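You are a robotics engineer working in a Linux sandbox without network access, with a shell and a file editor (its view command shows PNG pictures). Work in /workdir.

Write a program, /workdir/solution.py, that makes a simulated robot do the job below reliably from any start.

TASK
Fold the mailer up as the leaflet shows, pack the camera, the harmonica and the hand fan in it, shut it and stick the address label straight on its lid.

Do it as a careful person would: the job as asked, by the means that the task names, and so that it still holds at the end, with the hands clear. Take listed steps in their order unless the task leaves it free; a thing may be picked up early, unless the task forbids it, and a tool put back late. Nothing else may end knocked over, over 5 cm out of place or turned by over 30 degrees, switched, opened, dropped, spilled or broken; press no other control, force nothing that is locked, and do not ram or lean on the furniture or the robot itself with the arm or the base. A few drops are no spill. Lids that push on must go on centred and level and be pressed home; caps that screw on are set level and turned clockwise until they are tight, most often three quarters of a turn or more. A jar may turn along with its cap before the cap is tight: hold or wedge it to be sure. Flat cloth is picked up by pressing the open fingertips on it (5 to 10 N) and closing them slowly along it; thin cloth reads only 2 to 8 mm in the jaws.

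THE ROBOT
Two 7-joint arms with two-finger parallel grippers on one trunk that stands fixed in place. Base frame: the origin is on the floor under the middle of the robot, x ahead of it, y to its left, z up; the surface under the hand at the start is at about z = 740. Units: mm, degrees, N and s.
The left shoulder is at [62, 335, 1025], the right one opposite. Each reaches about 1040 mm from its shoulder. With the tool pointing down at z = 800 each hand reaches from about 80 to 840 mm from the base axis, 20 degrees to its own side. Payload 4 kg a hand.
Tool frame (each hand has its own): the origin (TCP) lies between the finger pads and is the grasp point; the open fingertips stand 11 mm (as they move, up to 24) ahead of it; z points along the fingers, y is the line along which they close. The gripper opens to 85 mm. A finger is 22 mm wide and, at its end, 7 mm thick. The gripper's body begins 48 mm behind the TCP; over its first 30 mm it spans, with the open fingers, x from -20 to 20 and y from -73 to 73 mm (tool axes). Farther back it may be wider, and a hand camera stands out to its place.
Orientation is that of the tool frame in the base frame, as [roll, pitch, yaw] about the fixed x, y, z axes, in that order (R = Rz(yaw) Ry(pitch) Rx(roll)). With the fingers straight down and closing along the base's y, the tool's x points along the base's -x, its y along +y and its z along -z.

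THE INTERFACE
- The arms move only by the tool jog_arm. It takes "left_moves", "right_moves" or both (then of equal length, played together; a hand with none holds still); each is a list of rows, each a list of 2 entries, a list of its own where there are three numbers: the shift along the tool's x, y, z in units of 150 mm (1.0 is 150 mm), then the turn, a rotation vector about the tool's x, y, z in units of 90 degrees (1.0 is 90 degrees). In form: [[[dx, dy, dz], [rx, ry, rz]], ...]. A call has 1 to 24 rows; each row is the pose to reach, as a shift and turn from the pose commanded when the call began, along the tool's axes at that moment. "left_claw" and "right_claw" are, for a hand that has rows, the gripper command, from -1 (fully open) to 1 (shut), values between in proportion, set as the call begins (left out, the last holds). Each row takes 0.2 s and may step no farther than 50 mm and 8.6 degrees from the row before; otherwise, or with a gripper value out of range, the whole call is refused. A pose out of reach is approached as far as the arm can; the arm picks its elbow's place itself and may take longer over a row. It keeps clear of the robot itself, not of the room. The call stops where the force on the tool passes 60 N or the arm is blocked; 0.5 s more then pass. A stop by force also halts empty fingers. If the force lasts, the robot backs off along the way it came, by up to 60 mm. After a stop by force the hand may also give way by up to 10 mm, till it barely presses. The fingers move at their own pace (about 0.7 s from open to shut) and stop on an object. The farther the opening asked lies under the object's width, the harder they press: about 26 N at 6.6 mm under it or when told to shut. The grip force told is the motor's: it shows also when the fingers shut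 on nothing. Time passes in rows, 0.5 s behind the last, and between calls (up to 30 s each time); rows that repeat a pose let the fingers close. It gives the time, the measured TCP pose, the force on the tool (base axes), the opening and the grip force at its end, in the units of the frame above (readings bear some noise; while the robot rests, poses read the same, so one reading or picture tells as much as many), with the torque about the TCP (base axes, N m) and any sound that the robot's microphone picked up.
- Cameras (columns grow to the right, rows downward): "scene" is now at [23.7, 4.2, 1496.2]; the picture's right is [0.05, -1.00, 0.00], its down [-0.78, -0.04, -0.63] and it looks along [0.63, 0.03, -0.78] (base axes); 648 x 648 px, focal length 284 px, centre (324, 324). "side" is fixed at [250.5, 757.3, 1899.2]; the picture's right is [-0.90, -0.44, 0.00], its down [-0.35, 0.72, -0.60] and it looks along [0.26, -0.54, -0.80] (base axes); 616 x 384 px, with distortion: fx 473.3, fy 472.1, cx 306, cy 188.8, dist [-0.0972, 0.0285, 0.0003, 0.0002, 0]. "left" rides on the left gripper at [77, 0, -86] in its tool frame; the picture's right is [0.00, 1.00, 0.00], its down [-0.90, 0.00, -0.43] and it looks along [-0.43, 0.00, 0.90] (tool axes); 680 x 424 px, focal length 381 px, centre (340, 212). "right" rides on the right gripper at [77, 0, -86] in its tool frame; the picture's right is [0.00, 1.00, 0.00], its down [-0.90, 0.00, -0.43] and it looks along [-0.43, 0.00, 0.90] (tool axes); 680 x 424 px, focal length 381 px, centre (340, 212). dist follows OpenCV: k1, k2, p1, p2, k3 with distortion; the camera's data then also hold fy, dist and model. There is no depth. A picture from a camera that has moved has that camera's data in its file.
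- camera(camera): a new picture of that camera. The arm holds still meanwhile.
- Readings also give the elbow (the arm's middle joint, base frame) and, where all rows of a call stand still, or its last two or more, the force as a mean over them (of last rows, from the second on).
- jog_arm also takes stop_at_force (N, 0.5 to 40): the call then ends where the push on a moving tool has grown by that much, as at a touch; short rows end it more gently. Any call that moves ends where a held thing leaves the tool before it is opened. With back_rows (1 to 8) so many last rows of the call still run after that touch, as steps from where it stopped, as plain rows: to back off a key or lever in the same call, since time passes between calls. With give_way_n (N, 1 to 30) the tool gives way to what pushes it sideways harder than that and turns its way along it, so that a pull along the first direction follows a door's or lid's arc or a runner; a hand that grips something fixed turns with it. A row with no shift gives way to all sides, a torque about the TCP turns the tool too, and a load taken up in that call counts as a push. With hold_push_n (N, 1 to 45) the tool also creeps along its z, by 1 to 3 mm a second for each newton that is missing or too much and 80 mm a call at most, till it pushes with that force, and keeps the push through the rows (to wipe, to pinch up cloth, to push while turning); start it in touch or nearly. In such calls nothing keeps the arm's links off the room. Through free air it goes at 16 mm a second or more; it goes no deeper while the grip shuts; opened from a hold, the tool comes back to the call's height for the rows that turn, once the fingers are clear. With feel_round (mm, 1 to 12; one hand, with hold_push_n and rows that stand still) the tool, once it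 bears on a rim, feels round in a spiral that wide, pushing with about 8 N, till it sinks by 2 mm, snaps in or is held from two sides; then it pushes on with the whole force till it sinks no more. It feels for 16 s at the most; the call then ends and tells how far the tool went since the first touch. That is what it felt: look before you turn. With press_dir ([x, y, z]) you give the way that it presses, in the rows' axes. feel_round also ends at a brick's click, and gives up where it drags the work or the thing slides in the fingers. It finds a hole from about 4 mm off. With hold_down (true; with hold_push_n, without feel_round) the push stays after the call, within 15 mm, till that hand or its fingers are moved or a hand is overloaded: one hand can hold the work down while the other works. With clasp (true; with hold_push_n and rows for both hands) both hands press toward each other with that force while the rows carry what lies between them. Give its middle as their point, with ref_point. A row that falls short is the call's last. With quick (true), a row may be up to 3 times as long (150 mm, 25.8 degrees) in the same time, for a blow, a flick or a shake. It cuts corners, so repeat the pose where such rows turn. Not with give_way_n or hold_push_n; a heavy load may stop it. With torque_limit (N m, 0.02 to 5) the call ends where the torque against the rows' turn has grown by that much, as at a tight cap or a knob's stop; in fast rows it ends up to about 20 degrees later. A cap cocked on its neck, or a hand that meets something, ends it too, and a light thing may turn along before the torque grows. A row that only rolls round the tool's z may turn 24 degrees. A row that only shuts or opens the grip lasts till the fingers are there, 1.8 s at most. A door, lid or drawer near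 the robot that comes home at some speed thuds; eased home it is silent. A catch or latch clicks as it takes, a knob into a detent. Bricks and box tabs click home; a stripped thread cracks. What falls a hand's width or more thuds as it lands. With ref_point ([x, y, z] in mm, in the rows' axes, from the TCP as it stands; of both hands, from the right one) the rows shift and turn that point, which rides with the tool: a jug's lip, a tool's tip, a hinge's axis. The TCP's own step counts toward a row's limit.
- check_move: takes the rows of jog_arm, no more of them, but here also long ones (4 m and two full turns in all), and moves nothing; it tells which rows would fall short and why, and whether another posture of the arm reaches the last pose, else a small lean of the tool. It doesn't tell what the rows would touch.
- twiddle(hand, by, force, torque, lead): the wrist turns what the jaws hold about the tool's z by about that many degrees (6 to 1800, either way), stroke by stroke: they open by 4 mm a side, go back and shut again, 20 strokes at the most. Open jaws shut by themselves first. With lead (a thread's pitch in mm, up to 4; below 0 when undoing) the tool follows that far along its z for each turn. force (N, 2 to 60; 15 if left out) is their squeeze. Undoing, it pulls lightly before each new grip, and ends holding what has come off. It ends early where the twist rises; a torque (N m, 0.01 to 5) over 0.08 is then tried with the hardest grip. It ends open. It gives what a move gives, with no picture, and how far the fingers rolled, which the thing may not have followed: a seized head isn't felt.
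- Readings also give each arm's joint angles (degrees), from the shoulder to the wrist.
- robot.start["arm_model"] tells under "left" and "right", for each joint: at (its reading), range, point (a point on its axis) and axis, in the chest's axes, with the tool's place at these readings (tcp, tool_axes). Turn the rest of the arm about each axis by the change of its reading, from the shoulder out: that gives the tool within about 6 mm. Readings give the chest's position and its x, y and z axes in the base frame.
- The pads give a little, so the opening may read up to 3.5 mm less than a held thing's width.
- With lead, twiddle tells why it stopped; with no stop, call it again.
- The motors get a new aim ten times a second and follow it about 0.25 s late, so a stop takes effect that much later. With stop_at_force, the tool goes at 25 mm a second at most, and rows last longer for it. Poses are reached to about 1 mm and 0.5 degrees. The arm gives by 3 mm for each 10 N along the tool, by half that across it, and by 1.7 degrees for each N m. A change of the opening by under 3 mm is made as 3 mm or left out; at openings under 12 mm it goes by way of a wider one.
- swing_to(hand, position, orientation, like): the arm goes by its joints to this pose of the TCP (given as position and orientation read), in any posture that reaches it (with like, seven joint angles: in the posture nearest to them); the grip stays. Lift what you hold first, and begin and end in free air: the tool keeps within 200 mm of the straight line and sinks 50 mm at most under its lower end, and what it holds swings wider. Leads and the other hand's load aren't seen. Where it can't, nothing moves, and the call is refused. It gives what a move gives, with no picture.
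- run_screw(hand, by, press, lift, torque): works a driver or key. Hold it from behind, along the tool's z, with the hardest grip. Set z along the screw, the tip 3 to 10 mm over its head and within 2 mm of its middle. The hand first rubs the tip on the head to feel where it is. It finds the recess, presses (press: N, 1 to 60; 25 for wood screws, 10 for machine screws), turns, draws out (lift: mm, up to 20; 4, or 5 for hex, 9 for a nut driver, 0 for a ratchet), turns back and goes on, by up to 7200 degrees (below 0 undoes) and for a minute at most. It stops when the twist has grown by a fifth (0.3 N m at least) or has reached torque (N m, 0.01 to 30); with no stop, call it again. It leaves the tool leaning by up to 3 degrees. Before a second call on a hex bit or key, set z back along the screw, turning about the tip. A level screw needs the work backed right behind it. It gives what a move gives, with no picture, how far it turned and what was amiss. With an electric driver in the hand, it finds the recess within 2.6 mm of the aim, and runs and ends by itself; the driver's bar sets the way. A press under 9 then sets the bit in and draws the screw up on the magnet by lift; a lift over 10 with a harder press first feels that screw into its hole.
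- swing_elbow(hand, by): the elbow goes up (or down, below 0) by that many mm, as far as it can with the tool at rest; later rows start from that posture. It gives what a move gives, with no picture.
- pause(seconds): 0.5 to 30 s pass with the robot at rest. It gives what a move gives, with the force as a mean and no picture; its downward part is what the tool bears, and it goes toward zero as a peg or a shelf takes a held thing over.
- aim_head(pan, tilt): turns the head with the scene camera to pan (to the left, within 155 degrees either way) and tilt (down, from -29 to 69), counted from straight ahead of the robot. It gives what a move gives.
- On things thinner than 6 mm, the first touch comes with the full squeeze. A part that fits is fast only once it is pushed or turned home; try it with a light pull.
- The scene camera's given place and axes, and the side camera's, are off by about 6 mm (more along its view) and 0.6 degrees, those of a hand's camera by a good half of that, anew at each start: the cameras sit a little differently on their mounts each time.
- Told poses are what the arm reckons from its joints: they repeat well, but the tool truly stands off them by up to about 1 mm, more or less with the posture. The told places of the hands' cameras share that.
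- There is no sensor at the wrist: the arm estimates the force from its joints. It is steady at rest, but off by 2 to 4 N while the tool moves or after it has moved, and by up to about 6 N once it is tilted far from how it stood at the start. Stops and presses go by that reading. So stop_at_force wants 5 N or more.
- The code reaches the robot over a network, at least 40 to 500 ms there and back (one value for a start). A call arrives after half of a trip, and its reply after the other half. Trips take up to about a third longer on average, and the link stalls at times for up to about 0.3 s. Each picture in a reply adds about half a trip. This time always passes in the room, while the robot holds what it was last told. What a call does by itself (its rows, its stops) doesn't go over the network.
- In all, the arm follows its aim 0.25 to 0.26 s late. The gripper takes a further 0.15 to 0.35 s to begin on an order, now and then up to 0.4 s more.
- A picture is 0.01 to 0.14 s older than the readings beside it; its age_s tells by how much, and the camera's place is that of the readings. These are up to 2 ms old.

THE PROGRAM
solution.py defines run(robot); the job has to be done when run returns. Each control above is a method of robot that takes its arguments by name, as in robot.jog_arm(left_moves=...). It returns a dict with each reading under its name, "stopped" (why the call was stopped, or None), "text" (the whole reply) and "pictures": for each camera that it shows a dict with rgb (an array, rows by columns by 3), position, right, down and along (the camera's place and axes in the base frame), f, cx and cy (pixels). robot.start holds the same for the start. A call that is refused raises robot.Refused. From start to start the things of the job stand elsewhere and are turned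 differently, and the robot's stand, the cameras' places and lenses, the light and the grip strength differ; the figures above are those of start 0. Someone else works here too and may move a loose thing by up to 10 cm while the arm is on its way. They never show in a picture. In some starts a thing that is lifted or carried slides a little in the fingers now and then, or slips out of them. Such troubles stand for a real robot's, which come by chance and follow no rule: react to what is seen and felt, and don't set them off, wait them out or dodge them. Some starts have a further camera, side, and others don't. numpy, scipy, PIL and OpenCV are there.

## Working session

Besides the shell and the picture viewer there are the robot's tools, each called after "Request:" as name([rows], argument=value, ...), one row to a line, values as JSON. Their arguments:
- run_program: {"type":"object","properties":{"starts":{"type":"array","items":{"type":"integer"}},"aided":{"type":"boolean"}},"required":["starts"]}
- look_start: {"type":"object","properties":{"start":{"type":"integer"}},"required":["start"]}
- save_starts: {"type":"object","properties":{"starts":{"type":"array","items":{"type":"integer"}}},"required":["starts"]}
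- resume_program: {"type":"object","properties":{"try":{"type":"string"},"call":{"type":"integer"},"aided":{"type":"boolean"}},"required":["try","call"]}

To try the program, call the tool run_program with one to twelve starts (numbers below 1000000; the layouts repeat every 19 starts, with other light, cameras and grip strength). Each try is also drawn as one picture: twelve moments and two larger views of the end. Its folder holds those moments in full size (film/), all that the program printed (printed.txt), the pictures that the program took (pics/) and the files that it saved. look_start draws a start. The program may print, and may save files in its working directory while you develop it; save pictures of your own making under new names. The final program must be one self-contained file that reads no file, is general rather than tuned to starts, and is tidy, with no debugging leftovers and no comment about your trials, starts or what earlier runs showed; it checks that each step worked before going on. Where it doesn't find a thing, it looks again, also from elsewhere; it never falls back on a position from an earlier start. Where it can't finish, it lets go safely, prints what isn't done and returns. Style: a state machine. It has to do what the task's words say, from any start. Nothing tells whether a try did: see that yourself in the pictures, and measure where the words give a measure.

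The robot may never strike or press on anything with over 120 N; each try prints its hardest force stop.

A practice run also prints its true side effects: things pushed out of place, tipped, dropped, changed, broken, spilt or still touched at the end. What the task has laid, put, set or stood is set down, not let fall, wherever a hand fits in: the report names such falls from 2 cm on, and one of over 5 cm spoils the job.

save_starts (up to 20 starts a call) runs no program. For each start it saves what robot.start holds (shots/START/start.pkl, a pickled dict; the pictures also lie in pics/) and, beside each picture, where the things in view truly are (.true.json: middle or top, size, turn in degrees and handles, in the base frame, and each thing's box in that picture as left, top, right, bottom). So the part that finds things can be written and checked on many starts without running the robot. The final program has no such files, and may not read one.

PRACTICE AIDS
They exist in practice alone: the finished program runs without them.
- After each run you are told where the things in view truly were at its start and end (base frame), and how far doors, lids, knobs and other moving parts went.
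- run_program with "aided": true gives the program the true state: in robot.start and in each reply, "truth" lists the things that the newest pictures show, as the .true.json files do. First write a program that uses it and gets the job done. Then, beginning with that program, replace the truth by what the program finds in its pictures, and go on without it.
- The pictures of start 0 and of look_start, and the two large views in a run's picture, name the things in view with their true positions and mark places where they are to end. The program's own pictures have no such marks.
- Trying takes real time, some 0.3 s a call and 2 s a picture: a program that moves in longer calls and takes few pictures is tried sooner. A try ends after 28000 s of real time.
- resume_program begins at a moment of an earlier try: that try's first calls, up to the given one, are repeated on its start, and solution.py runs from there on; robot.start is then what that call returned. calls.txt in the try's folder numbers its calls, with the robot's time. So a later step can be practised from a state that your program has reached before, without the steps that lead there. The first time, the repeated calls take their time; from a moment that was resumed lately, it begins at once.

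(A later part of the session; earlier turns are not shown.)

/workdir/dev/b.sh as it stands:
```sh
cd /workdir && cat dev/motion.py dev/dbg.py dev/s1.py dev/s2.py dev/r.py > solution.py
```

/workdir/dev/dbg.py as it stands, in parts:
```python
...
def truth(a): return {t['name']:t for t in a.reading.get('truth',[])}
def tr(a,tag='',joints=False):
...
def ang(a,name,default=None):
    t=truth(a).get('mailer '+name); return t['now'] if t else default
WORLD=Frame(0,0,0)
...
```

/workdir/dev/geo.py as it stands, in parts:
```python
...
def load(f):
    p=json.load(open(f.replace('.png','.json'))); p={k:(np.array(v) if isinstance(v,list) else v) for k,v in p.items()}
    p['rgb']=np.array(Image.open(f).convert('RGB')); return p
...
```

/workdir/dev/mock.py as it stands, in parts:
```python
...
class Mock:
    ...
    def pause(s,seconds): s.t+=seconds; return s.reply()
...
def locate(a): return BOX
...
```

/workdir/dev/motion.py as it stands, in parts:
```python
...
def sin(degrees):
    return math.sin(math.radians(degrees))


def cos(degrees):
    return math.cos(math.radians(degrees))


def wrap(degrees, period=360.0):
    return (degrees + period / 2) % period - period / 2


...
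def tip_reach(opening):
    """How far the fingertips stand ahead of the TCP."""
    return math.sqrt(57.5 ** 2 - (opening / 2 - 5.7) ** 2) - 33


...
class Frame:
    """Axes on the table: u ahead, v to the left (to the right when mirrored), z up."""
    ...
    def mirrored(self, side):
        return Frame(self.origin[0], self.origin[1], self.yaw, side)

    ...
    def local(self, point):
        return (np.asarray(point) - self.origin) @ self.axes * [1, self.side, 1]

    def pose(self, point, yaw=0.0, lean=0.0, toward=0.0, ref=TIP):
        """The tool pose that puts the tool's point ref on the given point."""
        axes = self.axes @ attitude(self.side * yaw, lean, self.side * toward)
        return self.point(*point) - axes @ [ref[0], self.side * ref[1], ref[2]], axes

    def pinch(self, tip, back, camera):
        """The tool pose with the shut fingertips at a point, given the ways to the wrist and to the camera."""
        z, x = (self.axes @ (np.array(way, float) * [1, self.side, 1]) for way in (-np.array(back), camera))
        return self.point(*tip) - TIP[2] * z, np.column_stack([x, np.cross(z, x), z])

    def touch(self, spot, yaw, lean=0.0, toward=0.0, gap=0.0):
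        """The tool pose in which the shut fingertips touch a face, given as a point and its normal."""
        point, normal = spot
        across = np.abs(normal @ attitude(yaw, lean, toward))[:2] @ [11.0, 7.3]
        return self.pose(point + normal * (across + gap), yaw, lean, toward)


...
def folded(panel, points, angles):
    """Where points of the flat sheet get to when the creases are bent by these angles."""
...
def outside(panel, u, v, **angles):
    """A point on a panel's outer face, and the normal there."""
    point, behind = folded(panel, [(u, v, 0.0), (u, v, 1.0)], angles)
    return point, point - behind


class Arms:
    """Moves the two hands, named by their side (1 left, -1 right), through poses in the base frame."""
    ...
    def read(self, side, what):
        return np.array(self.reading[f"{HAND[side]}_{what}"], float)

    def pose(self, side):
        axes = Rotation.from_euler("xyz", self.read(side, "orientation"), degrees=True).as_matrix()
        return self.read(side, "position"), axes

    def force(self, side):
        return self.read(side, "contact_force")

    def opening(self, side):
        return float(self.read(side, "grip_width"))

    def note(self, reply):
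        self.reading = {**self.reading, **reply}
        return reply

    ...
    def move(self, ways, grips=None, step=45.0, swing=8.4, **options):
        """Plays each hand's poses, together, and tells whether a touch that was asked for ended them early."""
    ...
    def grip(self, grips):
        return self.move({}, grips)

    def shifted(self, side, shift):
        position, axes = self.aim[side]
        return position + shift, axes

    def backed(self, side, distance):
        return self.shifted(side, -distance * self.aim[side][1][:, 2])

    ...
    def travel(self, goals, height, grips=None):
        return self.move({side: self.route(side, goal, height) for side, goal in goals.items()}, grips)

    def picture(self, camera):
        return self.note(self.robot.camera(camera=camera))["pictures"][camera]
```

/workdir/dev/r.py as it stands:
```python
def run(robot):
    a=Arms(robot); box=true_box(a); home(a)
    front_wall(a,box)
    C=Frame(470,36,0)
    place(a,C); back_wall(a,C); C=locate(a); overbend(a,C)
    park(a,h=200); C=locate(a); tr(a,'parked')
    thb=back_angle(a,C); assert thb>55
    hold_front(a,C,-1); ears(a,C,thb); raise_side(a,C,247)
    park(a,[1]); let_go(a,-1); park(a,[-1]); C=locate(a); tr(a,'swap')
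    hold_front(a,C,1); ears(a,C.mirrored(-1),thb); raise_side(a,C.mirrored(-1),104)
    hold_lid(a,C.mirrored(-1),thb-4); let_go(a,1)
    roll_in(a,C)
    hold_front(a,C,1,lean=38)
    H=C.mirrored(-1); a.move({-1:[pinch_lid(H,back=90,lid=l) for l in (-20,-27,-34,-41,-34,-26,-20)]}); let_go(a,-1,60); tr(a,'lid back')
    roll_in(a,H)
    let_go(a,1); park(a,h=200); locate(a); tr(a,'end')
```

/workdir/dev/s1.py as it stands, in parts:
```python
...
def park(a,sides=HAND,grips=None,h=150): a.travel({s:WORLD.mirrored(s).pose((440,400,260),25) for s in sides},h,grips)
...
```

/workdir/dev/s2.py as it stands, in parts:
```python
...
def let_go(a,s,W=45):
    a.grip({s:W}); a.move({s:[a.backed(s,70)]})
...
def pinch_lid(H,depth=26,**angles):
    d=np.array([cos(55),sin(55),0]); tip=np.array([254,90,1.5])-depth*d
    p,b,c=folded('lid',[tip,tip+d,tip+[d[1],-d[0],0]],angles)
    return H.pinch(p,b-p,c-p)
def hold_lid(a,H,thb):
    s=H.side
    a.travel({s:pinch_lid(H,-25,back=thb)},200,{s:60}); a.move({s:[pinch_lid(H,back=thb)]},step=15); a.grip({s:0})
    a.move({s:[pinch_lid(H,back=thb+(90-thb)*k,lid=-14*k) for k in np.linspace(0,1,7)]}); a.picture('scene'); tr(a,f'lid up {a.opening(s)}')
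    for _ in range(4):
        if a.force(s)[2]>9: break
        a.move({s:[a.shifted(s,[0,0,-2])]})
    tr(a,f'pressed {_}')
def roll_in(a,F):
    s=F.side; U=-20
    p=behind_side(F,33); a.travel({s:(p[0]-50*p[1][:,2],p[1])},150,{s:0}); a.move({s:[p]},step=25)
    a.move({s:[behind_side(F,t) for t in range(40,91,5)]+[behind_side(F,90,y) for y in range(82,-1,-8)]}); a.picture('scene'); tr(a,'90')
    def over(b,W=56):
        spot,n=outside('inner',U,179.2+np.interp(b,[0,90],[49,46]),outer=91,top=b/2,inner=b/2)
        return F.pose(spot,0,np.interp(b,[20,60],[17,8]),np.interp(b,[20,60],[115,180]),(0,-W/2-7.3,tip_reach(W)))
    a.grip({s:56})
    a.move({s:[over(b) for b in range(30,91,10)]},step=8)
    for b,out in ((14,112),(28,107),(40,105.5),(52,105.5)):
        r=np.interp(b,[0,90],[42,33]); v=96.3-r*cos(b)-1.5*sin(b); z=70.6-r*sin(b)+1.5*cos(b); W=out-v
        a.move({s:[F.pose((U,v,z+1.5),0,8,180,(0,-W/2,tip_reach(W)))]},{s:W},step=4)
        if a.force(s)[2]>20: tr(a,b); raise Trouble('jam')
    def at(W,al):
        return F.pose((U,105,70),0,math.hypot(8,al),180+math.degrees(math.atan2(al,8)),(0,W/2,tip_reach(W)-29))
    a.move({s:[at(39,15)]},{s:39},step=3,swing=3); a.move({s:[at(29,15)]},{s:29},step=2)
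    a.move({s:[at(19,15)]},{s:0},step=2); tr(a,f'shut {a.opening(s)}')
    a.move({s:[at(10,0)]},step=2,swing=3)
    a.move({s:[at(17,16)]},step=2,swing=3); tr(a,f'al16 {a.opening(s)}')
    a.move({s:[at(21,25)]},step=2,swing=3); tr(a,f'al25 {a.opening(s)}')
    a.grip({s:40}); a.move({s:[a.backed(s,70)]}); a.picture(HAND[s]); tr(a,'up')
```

```bash
cd /workdir && grep -n " 24[0-9]\.[0-9] s" runs/039_start18/calls.txt | head -3; python3 - <<'P'
s=open('/workdir/dev/s2.py').read()
i=s.index("    a.move({s:[pinch_lid(H,back=thb+(90-thb)*k"); j=s.index("def roll_in")
s=s[:i]+'''    def held(th,sink=0):
        p,R=pinch_lid(H,back=th,lid=min(0,82-th)); return p-[0,0,sink],R
    a.move({s:[held(th) for th in np.linspace(thb,95,7)]}); a.picture('scene'); tr(a,f'lid up {a.opening(s)}')
    for sink in range(4,13,2):
        a.move({s:[held(95,sink)]})
        if a.force(s)[2]>18: break
    a.move({s:[held(101,sink)]},step=3)
    tr(a,f'pressed {sink}')
'''+s[j:]
open('/workdir/dev/s2.py','w').write(s)
s=open('/workdir/dev/r.py').read()
open('/workdir/dev/r_full.py','w').write(s)
i=s.index("    a=Arms"); j=s.index("    hold_lid(")
open('/workdir/dev/r.py','w').write(s[:i]+"    a=Arms(robot); C=Frame(469,44,3); thb=64\n"+s[j:])
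P
sh dev/b.sh
```

```text
114:114 240.2 s jog_arm
115:115 242.8 s jog_arm
116:116 245.1 s jog_arm
```

Request:
resume_program(try="039_start18", call=114, aided=true)

```text
start 18: the program crashed; ended at 336 s after 56 calls; force stops 0; side effects: return box front is still touched; picture: runs/040_start18/film.png
truly, at the start (base frame, mm): mailer middle [478.0, 45.0, 741.0], turned -92.0 degrees; camera middle [452.0, -350.0, 750.0], turned 123.0 degrees; mailer inside top [482.0, 45.0, 743.0], turned -92.0 degrees; harmonica middle [566.0, -276.0, 749.0], turned -61.0 degrees; hand fan middle [787.0, -295.0, 748.0], turned 117.0 degrees; address label middle [469.0, 398.0, 815.0], turned -85.0 degrees; mailer left wall top middle [485.0, 220.0, 741.0], turned to 0.0 degrees (shut 90.0, open 0.0); mailer left outer wall middle [484.0, 183.0, 741.0], turned to 0.0 degrees (shut 90.0, open 0.0); mailer left inner wall middle [487.0, 258.0, 741.0], turned to 0.0 degrees (shut 90.0, open 0.0); mailer right inner wall middle [470.0, -168.0, 741.0], turned to 0.0 degrees (shut 90.0, open 0.0); mailer left back ear middle [580.0, 170.0, 741.0], turned to 0.0 degrees (shut 90.0, open 0.0); mailer right wall top middle [471.0, -131.0, 741.0], turned to 0.0 degrees (shut 90.0, open 0.0); mailer left front ear middle [386.0, 177.0, 741.0], turned to -0.0 degrees (shut 90.0, open 0.0); label feeder middle [507.0, 401.0, 777.0], turned -85.0 degrees; mailer right outer wall middle [473.0, -93.0, 741.0], turned to 0.0 degrees (shut 90.0, open 0.0); mailer back wall middle [577.0, 41.0, 741.0], turned to -0.0 degrees (shut 90.0, open 0.0)
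truly, at the end (base frame, mm): mailer middle [468.0, 45.0, 742.0], turned -87.0 degrees; camera middle [452.0, -350.0, 750.0], turned 123.0 degrees; mailer inside top [472.0, 45.0, 743.0], turned -87.0 degrees; harmonica middle [566.0, -276.0, 749.0], turned -61.0 degrees; hand fan middle [787.0, -295.0, 748.0], turned 117.0 degrees; address label middle [469.0, 398.0, 815.0], turned -86.0 degrees; mailer right wall top middle [473.0, -55.0, 811.0], turned to 76.4 degrees (shut 90.0, open 0.0); mailer right inner wall middle [473.0, -51.0, 778.0], turned to 102.8 degrees (shut 90.0, open 0.0); mailer right front ear middle [438.0, -57.0, 775.0], turned to 89.6 degrees (shut 90.0, open 0.0); mailer right outer wall middle [473.0, -58.0, 776.0], turned to 89.7 degrees (shut 90.0, open 0.0); mailer left front ear middle [428.0, 143.0, 775.0], turned to 89.6 degrees (shut 90.0, open 0.0); mailer right back ear middle [509.0, -53.0, 775.0], turned to 89.6 degrees (shut 90.0, open 0.0); mailer front wall middle [404.0, 42.0, 776.0], turned to 90.2 degrees (shut 90.0, open 0.0); mailer left wall top middle [463.0, 145.0, 811.0], turned to 78.5 degrees (shut 90.0, open 0.0); mailer left inner wall middle [463.0, 141.0, 778.0], turned to 100.8 degrees (shut 90.0, open 0.0); mailer left outer wall middle [463.0, 148.0, 776.0], turned to 89.7 degrees (shut 90.0, open 0.0)
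truly, parts that move: mailer left wall top turns from 90 (shut) to 0 (open) degrees: 0 at the start, -0.9 to 97.8 on the way, 78.5 at the end; mailer left outer wall turns from 90 (shut) to 0 (open) degrees: 0 at the start, 0 to 90.4 on the way, 89.7 at the end; mailer left inner wall turns from 90 (shut) to 0 (open) degrees: 0 at the start, 0 to 118.9 on the way, 100.8 at the end; mailer right inner wall turns from 90 (shut) to 0 (open) degrees: 0 at the start, 0 to 114.3 on the way, 102.8 at the end; mailer left back ear turns from 90 (shut) to 0 (open) degrees: 0 at the start, -1.4 to 139.6 on the way, 89.6 at the end; mailer right wall top turns from 90 (shut) to 0 (open) degrees: 0 at the start, 0 to 98.3 on the way, 76.4 at the end; mailer left front ear turns from 90 (shut) to 0 (open) degrees: -0 at the start, -78.7 to 168.6 on the way, 89.6 at the end; mailer right outer wall turns from 90 (shut) to 0 (open) degrees: 0 at the start, 0 to 90.4 on the way, 89.7 at the end
lid up 3.2 t249 Lbear=82 Lfear=94 Lout=35 M[466,43,742]y3t0 Rwing=2 bwall=87 fwall=91 lid=-4 FL[-3,2,0] FR[2,-3,2]
pressed 12 t254 Lbear=85 Lfear=94 Lout=35 M[466,43,741]y3t0 Rwing=2 bwall=90 fwall=90 lid=-6 FL[-3,1,0] FR[6,-5,21]
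90 t266 Lbear=90 Lfear=94 Lin=4 Lout=86 Ltop=4 M[466,43,742]y3t0 Rbear=88 Rwing=2 lid=-9 FL[-1,3,0] FR[2,-6,21]
shut 15.5 t282 Lbear=90 Lfear=90 Lin=112 Lout=90 Ltop=68 M[464,45,741]y3t0 Rwing=2 fwall=91 lid=-8 FL[-1,1,2] FR[2,-5,22]
al16 16.0 t286 Lbear=90 Lfear=90 Lin=100 Lout=90 Ltop=80 M[464,45,742]y3t0 Rwing=2 fwall=91 lid=-8 FL[-3,2,1] FR[3,-6,23] heard: click, click
al25 20.4 t287 Lbear=90 Lfear=90 Lin=100 Lout=90 Ltop=80 M[464,45,741]y3t0 Rwing=2 fwall=91 lid=-8 FL[-4,0,6] FR[3,-5,22]
up t290 Lbear=90 Lfear=90 Lin=101 Lout=90 Ltop=78 M[464,45,742]y3t0 Rwing=2 fwall=91 lid=-8 FL[-1,1,-1] FR[2,-5,22]
lid back t303 Lbear=90 Lfear=90 Lin=101 Lout=90 Ltop=78 M[469,45,742]y3t0 Rfear=95 Rwing=5 bwall=87 fwall=90 FL[-2,0,-1] FR[-1,-2,0]
90 t313 Lbear=90 Lfear=90 Lin=101 Lout=90 Ltop=78 M[468,45,742]y3t0 Rin=4 Rout=86 Rtop=4 Rwing=5 fwall=90 FL[-1,2,-1] FR[-1,-3,2]
shut 19.2 t329 Lfear=90 Lin=101 Lout=90 Ltop=78 M[469,44,742]y3t0 Rbear=90 Rfear=91 Rin=103 Rout=90 Rtop=71 fwall=90 FL[0,0,1] FR[-2,3,4]
al16 15.5 t333 Lfear=90 Lin=101 Lout=90 Ltop=78 M[469,45,742]y3t1 Rbear=90 Rfear=90 Rin=100 Rout=90 Rtop=80 fwall=90 FL[-1,0,0] FR[-1,3,4] heard: click, click
al25 20.4 t334 Lfear=90 Lin=101 Lout=90 Ltop=78 M[469,45,742]y3t0 Rbear=90 Rfear=90 Rin=100 Rout=90 Rtop=81 fwall=90 FL[0,-2,1] FR[-2,1,7]
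SHORT ["right hand out of reach, approached as far as the arm can: row 1 (row 1: the arm can't take that pose from this posture; short by 0.0 mm and 3.0 degrees)"]
Traceback (most recent call last):
  File "solution.py", line 410, in run
    roll_in(a,H)
    ~~~~~~~^^^^^
  File "solution.py", line 403, in roll_in
    a.grip({s:40}); a.move({s:[a.backed(s,70)]}); a.picture(HAND[s]); tr(a,'up')
    ~~~~~~^^^^^^^^
  File "solution.py", line 189, in grip
    return self.move({}, grips)
           ~~~~~~~~~^^^^^^^^^^^
  File "solution.py", line 180, in move
    raise Trouble("a hand could not reach its pose")
<run_path>.Trouble: a hand could not reach its pose
```

```bash
cd /workdir && tail -4 runs/040_start18/calls.txt && python3 - <<'P'
import json
t=json.load(open('/workdir/shots/18/pics/000_scene.true.json'))
t=t if isinstance(t,list) else t.get('things',t)
for x in t:
    if 'mailer' not in x['name']: print({k:v for k,v in x.items() if k!='box'})
s=open('/workdir/dev/s2.py').read()
s=s.replace("""    a.move({s:[at(17,16)]},step=2,swing=3); tr(a,f'al16 {a.opening(s)}')
    a.move({s:[at(21,25)]},step=2,swing=3); tr(a,f'al25 {a.opening(s)}')""","""    a.move({s:[at(18,19)]},step=2,swing=3); tr(a,f'al19 {a.opening(s)}')""")
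open('/workdir/dev/s2.py','w').write(s)
P
cat > dev/s3.py <<'E'
def seat(a,F):
    s=F.side; at=lambda z:F.pose((0,99,z),0,0,90)
    a.travel({s:at(90)},110,{s:0}); a.move({s:[at(76),at(64)]},step=4); a.picture('scene'); tr(a,'seated'); a.move({s:[at(120)]}); tr(a,'after')
ITEMS={'camera':(54,0,(3,26,3)),'harmonica':(28,0,(3,-32,3)),'hand fan':(26,-90,(-2,0,23))}
def pack(a,C,name,T):
    W,yaw,(u,v,z)=ITEMS[name]; x,y,_=T['centre']
    py=wrap(T['yaw']+60,180)-60; py-=180*(py>30)
    ref=(0,0,tip_reach(W)); pick=lambda h:WORLD.pose((x,y,h),py,ref=ref); put=lambda h:C.pose((u,v,z+h),yaw,ref=ref)
    a.travel({-1:pick(50)},140,{-1:min(85,W+30)}); a.move({-1:[pick(4)]},step=20); a.grip({-1:0}); w=a.opening(-1)
    a.travel({-1:put(90)},125); a.move({-1:[put(15)]},step=25); a.move({-1:[put(4)]},step=5); tr(a,f'{name} {w}')
    a.grip({-1:w+10}); a.move({-1:[put(130)]}); a.picture('right'); t=truth(a).get(name); print(t and (C.local(t['centre']).round(),t['yaw'],t.get('tilt')))
def pinch_flap(H,lid,flap=0,depth=28,side=25,v=35):
    d=np.array([cos(side),sin(side),0]); tip=np.array([320-depth,v,1.5])
    p,b,c=folded('flap',[tip,tip+d,tip+[-d[1],d[0],0]],dict(back=90,lid=lid,flap=flap))
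    return H.pinch(p,b-p,p-c)
def hold_flap(a,H,lid):
    s=H.side
    a.travel({s:pinch_flap(H,lid,depth=-15)},290,{s:70}); a.move({s:[pinch_flap(H,lid)]},step=15); a.grip({s:0})
    a.move({s:[pinch_flap(H,l) for l in np.linspace(lid,0,4)]})
    for k in range(4):
        a.move({s:[a.shifted(s,[0,0,-2])]})
        if a.force(s)[2]>8: break
    tr(a,f'flap held {a.opening(s)} {k}')
def wing(a,F):
    s=F.side
    at=lambda e,gap=0:F.touch(outside('wing',208,137,back=90,wing=e),0,60,np.interp(e,[40,165],[85,125]),gap)
    p=at(0,16); a.travel({s:(p[0]-45*p[1][:,2],p[1])},150,{s:0}); a.move({s:[p]},step=20)
    a.move({s:[at(e) for e in range(0,171,10)]}); a.note(a.robot.pause(seconds=2)); a.picture('scene'); tr(a,'wing 170')
    a.move({s:[at(e) for e in range(160,60,-10)]}); a.move({s:[a.backed(s,80)]}); tr(a,'wing')
def shut(a,C,lid,flap):
    L,R=C,C.mirrored(-1)
    stop=lambda gap:L.touch(outside('back',112,0,back=90),90,60,62,gap)
    a.travel({1:stop(25)},120,{1:0})
    push=lambda l,f,gap=0:R.touch(outside('flap',287,0,back=90,lid=l,flap=f),0,np.interp(l+f,[60,170],[15,36]),np.interp(l+f,[60,170],[100,135]),gap)
    a.travel({-1:push(lid,flap,25)},280,{-1:0}); a.move({-1:[push(lid,flap)]},step=10); a.picture('scene'); tr(a,'on flap')
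    way=[(np.interp(k,[0,.8,1],[lid,52,66]),np.interp(k,[0,.8,1],[flap,112,112])) for k in np.linspace(0,1,21)]
    a.move({-1:[push(*w) for w in way[:9]]}); tr(a,'1')
    a.move({1:[stop(6),stop(-1)]},step=6); tr(a,'stop')
    a.move({-1:[push(*w) for w in way[9:17]]}); a.picture('scene'); tr(a,'2')
    a.move({-1:[push(*w) for w in way[17:]]+[push(70,110),push(73,107)]}); tr(a,'3')
    a.move({-1:[push(73,107,15)]},step=4); tr(a,'released')
    top=lambda l,gap=0:R.touch(outside('lid',245,0,back=90,lid=l),0,10,110,gap)
    a.move({-1:[a.shifted(-1,[0,0,70]),top(66,20)]}); a.move({-1:[top(l) for l in (66,74,82,90,93)]},step=6); tr(a,'shut')
    a.move({-1:[top(90,80)],1:[stop(30)]},step=15); tr(a,'free')
E
sed -i 's#dev/s2.py#dev/s2.py dev/s3.py#' dev/b.sh
cat > dev/r.py <<'E'
def run(robot):
    a=Arms(robot); C=Frame(469,45,3); H=C.mirrored(-1)
    a.move({-1:[a.shifted(-1,[0,-4,3])]},{-1:40}); a.move({-1:[a.backed(-1,70)]}); let_go(a,1); park(a,[1])
    seat(a,H); park(a,[-1]); seat(a,C); park(a,h=200); C=locate(a); H=C.mirrored(-1); T=truth(a) or {n:{'centre':c,'yaw':y} for n,c,y in (('camera',(452,-350,0),123),('harmonica',(566,-276,0),-61),('hand fan',(787,-295,0),117))}
    for n in ITEMS: pack(a,C,n,T[n])
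    park(a,[-1]); C=locate(a); H=C.mirrored(-1); lid=ang(a,'lid',-15)+ang(a,'back wall',90)-90; tr(a,f'packed {lid}')
    hold_flap(a,C,lid); wing(a,H); park(a,[-1]); let_go(a,1,60); park(a,[1],h=290)
    hold_flap(a,H,-3); wing(a,C); park(a,[1])
    a.move({-1:[pinch_flap(H,-f/5,f) for f in [*range(0,101,10),*range(90,45,-10)]]}); let_go(a,-1,40); park(a,[-1],h=290); C=locate(a); tr(a,'prefolded')
    shut(a,C,ang(a,'lid',-10),ang(a,'tuck flap',50))
    park(a); locate(a); tr(a,'end')
E
sh dev/b.sh; python3 dev/mock.py 470,45,3 | tail -22
```

```text
167 330.8 s jog_arm
168 332.7 s jog_arm
169 334.0 s jog_arm
170 336.2 s jog_arm
{'name': 'camera', 'centre': [452.0, -350.0, 750.0], 'size': [92.0, 54.0, 20.0], 'yaw': 123.0, 'tilt': 0, 'foot_top_z': [740.0, 760.0]}
{'name': 'harmonica', 'centre': [566.0, -276.0, 749.0], 'size': [102.0, 28.0, 19.0], 'yaw': -61.0, 'tilt': 0, 'foot_top_z': [740.0, 759.0]}
{'name': 'hand fan', 'centre': [787.0, -295.0, 748.0], 'size': [160.0, 26.0, 17.0], 'yaw': 117.0, 'tilt': 0, 'foot_top_z': [740.0, 757.0]}
{'name': 'address label', 'centre': [469.0, 398.0, 815.0], 'size': [100.0, 90.0, 0.0], 'yaw': -85.0, 'tilt': 0, 'foot_top_z': [814.0, 816.0]}
{'name': 'label feeder', 'centre': [507.0, 401.0, 777.0], 'size': [120.0, 118.0, 75.0], 'yaw': -85.0, 'tilt': 0, 'foot_top_z': [740.0, 815.0]}
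seated; after; seated; after; camera 0.0; None
harmonica 0.0; None
   !! {'right far': 745, 'right ik [4]': 117}
   !! {'right far': 731}
   !! {'right far': 728}
   !! {'right far': 741, 'right ik [4]': 78}
hand fan 0.0; None
packed -15; flap held 0.0 3;    !! {'right wrist straight': 3}
wing 170;    !! {'right wrist straight': 3}
wing; flap held 0.0 3;    !! {'left wrist straight': 3}
wing 170;    !! {'left wrist straight': 4}
wing;    !! {'right wrist straight': 5}
   !! {'right wrist straight': 6}
   !! {'right wrist straight': 0}
prefolded; on flap; 1; stop; 2; 3; released; shut; free; end; t 148.10000000000005
```

```bash
cd /workdir; ls; ls dev; cat dev/motion.py
```

```text
dev
pics
runs
shots
solution.py
start0
tools_dump.py
v
b.sh
clear.py
dbg.py
e1.py
e2.py
e3.py
e4.py
e5.py
e6.py
e7.py
edge0.py
geo.py
kin.py
last.sh
lay.py
lib0.py
mock.py
mont.py
motion.py
r.py
r_full.py
s1.py
s2.py
s3.py
import math

import cv2
import numpy as np
from scipy.spatial.transform import Rotation

TABLE = 740.0
HAND = {1: "left", -1: "right"}
DOWN = np.diag([-1.0, 1.0, -1.0])
HOME_JOINTS = [5.0, 30.0, -30.0, 75.0, 15.0, 80.0, 145.0]


class Trouble(Exception):
    """A step did not work out."""


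def sin(degrees):
    return math.sin(math.radians(degrees))


def cos(degrees):
    return math.cos(math.radians(degrees))


def wrap(degrees, period=360.0):
    return (degrees + period / 2) % period - period / 2


def turn(vector):
    """Rotation matrix of a rotation vector in degrees."""
    return Rotation.from_rotvec(np.radians(vector)).as_matrix()


def attitude(yaw, lean=0.0, toward=0.0):
    """Fingers down and turned by yaw, then the wrist leant toward an azimuth."""
    return turn([-lean * sin(toward), lean * cos(toward), 0]) @ turn([0, 0, yaw]) @ DOWN


def split_attitude(axes, side):
    """Yaw, within the range of that arm's wrist, and the lean as a rotation vector."""
    back = -axes[:, 2]
    across = math.hypot(back[0], back[1])
    tilt = np.array([-back[1], back[0], 0]) * math.degrees(math.atan2(across, back[2])) / max(across, 1e-9)
    flat = turn(-tilt) @ axes @ DOWN
    yaw = math.degrees(math.atan2(flat[1, 0], flat[0, 0]))
    return side * ((side * yaw + 45) % 360 - 45), tilt


def tip_reach(opening):
    """How far the fingertips stand ahead of the TCP."""
    return math.sqrt(57.5 ** 2 - (opening / 2 - 5.7) ** 2) - 33


TIP = (0.0, 0.0, tip_reach(0))


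class Frame:
    """Axes on the table: u ahead, v to the left (to the right when mirrored), z up."""

    def __init__(self, x, y, yaw, side=1):
        self.origin = np.array([x, y, TABLE])
        self.yaw = yaw
        self.side = side
        self.axes = turn([0, 0, yaw])

    def mirrored(self, side):
        return Frame(self.origin[0], self.origin[1], self.yaw, side)

    def point(self, u, v, z):
        return self.origin + self.axes @ [u, self.side * v, z]

    def local(self, point):
        return (np.asarray(point) - self.origin) @ self.axes * [1, self.side, 1]

    def pose(self, point, yaw=0.0, lean=0.0, toward=0.0, ref=TIP):
        """The tool pose that puts the tool's point ref on the given point."""
        axes = self.axes @ attitude(self.side * yaw, lean, self.side * toward)
        return self.point(*point) - axes @ [ref[0], self.side * ref[1], ref[2]], axes

    def pinch(self, tip, back, camera):
        """The tool pose with the shut fingertips at a point, given the ways to the wrist and to the camera."""
        z, x = (self.axes @ (np.array(way, float) * [1, self.side, 1]) for way in (-np.array(back), camera))
        return self.point(*tip) - TIP[2] * z, np.column_stack([x, np.cross(z, x), z])

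    def touch(self, spot, yaw, lean=0.0, toward=0.0, gap=0.0):
        """The tool pose in which the shut fingertips touch a face, given as a point and its normal."""
        point, normal = spot
        across = np.abs(normal @ attitude(yaw, lean, toward))[:2] @ [11.0, 7.3]
        return self.pose(point + normal * (across + gap), yaw, lean, toward)


# Each panel's parent, the sheet axis (0 is u, 1 is v) that crosses its crease, and the crease's place on that axis.
CREASES = {"front": ("base", 0, -64.0), "back": ("base", 0, 64.0), "lid": ("back", 0, 133.0), "flap": ("lid", 0, 257.3),
           "front_ear": ("front", 1, 100.0), "back_ear": ("back", 1, 100.0), "wing": ("lid", 1, 92.4),
           "outer": ("base", 1, 103.2), "top": ("outer", 1, 172.3), "inner": ("top", 1, 179.2)}


def folded(panel, points, angles):
    """Where points of the flat sheet get to when the creases are bent by these angles."""
    points = np.array(points, float)
    while panel != "base":
        parent, axis, place = CREASES[panel]
        outward = np.eye(3)[axis] * np.sign(place)
        pivot = outward * abs(place) + [0, 0, 1.5]
        points = (points - pivot) @ turn(np.cross(outward, [0, 0, 1]) * angles.get(panel, 0.0)).T + pivot
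        panel = parent
    return points


def outside(panel, u, v, **angles):
    """A point on a panel's outer face, and the normal there."""
    point, behind = folded(panel, [(u, v, 0.0), (u, v, 1.0)], angles)
    return point, point - behind


class Arms:
    """Moves the two hands, named by their side (1 left, -1 right), through poses in the base frame."""

    def __init__(self, robot):
        self.robot = robot
        self.reading = robot.start
        self.aim = {side: self.pose(side) for side in HAND}

    def read(self, side, what):
        return np.array(self.reading[f"{HAND[side]}_{what}"], float)

    def pose(self, side):
        axes = Rotation.from_euler("xyz", self.read(side, "orientation"), degrees=True).as_matrix()
        return self.read(side, "position"), axes

    def force(self, side):
        return self.read(side, "contact_force")

    def opening(self, side):
        return float(self.read(side, "grip_width"))

    def note(self, reply):
        self.reading = {**self.reading, **reply}
        return reply

    def steps(self, side, way, step, swing):
        poses = []
        start, axes = self.aim[side]
        for goal, goal_axes in way:
            spin = Rotation.from_matrix(axes.T @ goal_axes).as_rotvec(degrees=True)
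            count = max(1, math.ceil(max(np.linalg.norm(goal - start) / step, np.linalg.norm(spin) / swing) - 1e-6))
            poses += [(start + (goal - start) * i / count, axes @ turn(spin * i / count)) for i in range(1, count + 1)]
            start, axes = goal, goal_axes
        return poses

    def rows(self, side, poses):
        start, axes = self.aim[side]
        return [[((p - start) @ axes / 150).tolist(),
                 (Rotation.from_matrix(axes.T @ r).as_rotvec(degrees=True) / 90).tolist()] for p, r in poses]

    def move(self, ways, grips=None, step=45.0, swing=8.4, **options):
        """Plays each hand's poses, together, and tells whether a touch that was asked for ended them early."""
        grips = dict(grips or {})
        ways = {side: ways.get(side) or [self.aim[side]] for side in {*ways, *grips}}
        for _ in range(12):
            paths = {side: self.steps(side, way, step, swing) for side, way in ways.items()}
            length = min(24, max(map(len, paths.values())))
            call = {HAND[side] + "_moves": self.rows(side, (path + path[-1:] * length)[:length]) for side, path in paths.items()}
            call.update({HAND[side] + "_claw": float(np.clip(1 - width / 42.5, -1, 1)) for side, width in grips.items()})
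            stopped = self.note(self.robot.jog_arm(**call, **options))["stopped"]
            if stopped:
                self.aim = {side: self.pose(side) for side in HAND}
                if "stop_at_force" in options:
                    return True
                raise Trouble(stopped)
            self.aim.update({side: path[:length][-1] for side, path in paths.items()})
            short = [side for side in paths if self.fell_short(side)]
            self.aim.update({side: self.pose(side) for side in short})
            if "short by" in self.reading["text"]: print("SHORT", [l[:260] for l in self.reading["text"].split("\n") if "short by" in l])
            grips, ways = {}, {side: path[length:] for side, path in paths.items() if path[length:]}
            if any(side not in ways for side in short):
                break
            if not ways:
                return False
        raise Trouble("a hand could not reach its pose")

    def fell_short(self, side):
        (position, axes), (aim, aim_axes) = self.pose(side), self.aim[side]
        load = np.linalg.norm(self.force(side))
        twist = math.degrees(Rotation.from_matrix(axes.T @ aim_axes).magnitude())
        return np.linalg.norm(position - aim) > 5 + 0.8 * load or twist > 3 + 0.15 * load

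    def grip(self, grips):
        return self.move({}, grips)

    def shifted(self, side, shift):
        position, axes = self.aim[side]
        return position + shift, axes

    def backed(self, side, distance):
        return self.shifted(side, -distance * self.aim[side][1][:, 2])

    def route(self, side, goal, height):
        """Up to a height over the table, across while turning, and down to the goal."""
        start, axes = self.aim[side]
        a, b = (np.array([p[0], p[1], max(p[2], TABLE + height)]) for p in (start, goal[0]))
        (yaw_a, tilt_a), (yaw_b, tilt_b) = split_attitude(axes, side), split_attitude(goal[1], side)
        spin = math.hypot(yaw_b - yaw_a, np.linalg.norm(tilt_b - tilt_a))
        count = max(1, math.ceil(max(np.linalg.norm(b - a) / 44, spin / 8)))
        way = [(a + (b - a) * k, turn(tilt_a + (tilt_b - tilt_a) * k) @ attitude(yaw_a + (yaw_b - yaw_a) * k))
               for k in np.linspace(0, 1, count + 1)]
        return way + [goal]

    def travel(self, goals, height, grips=None):
        return self.move({side: self.route(side, goal, height) for side, goal in goals.items()}, grips)

    def picture(self, camera):
        return self.note(self.robot.camera(camera=camera))["pictures"][camera]
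```

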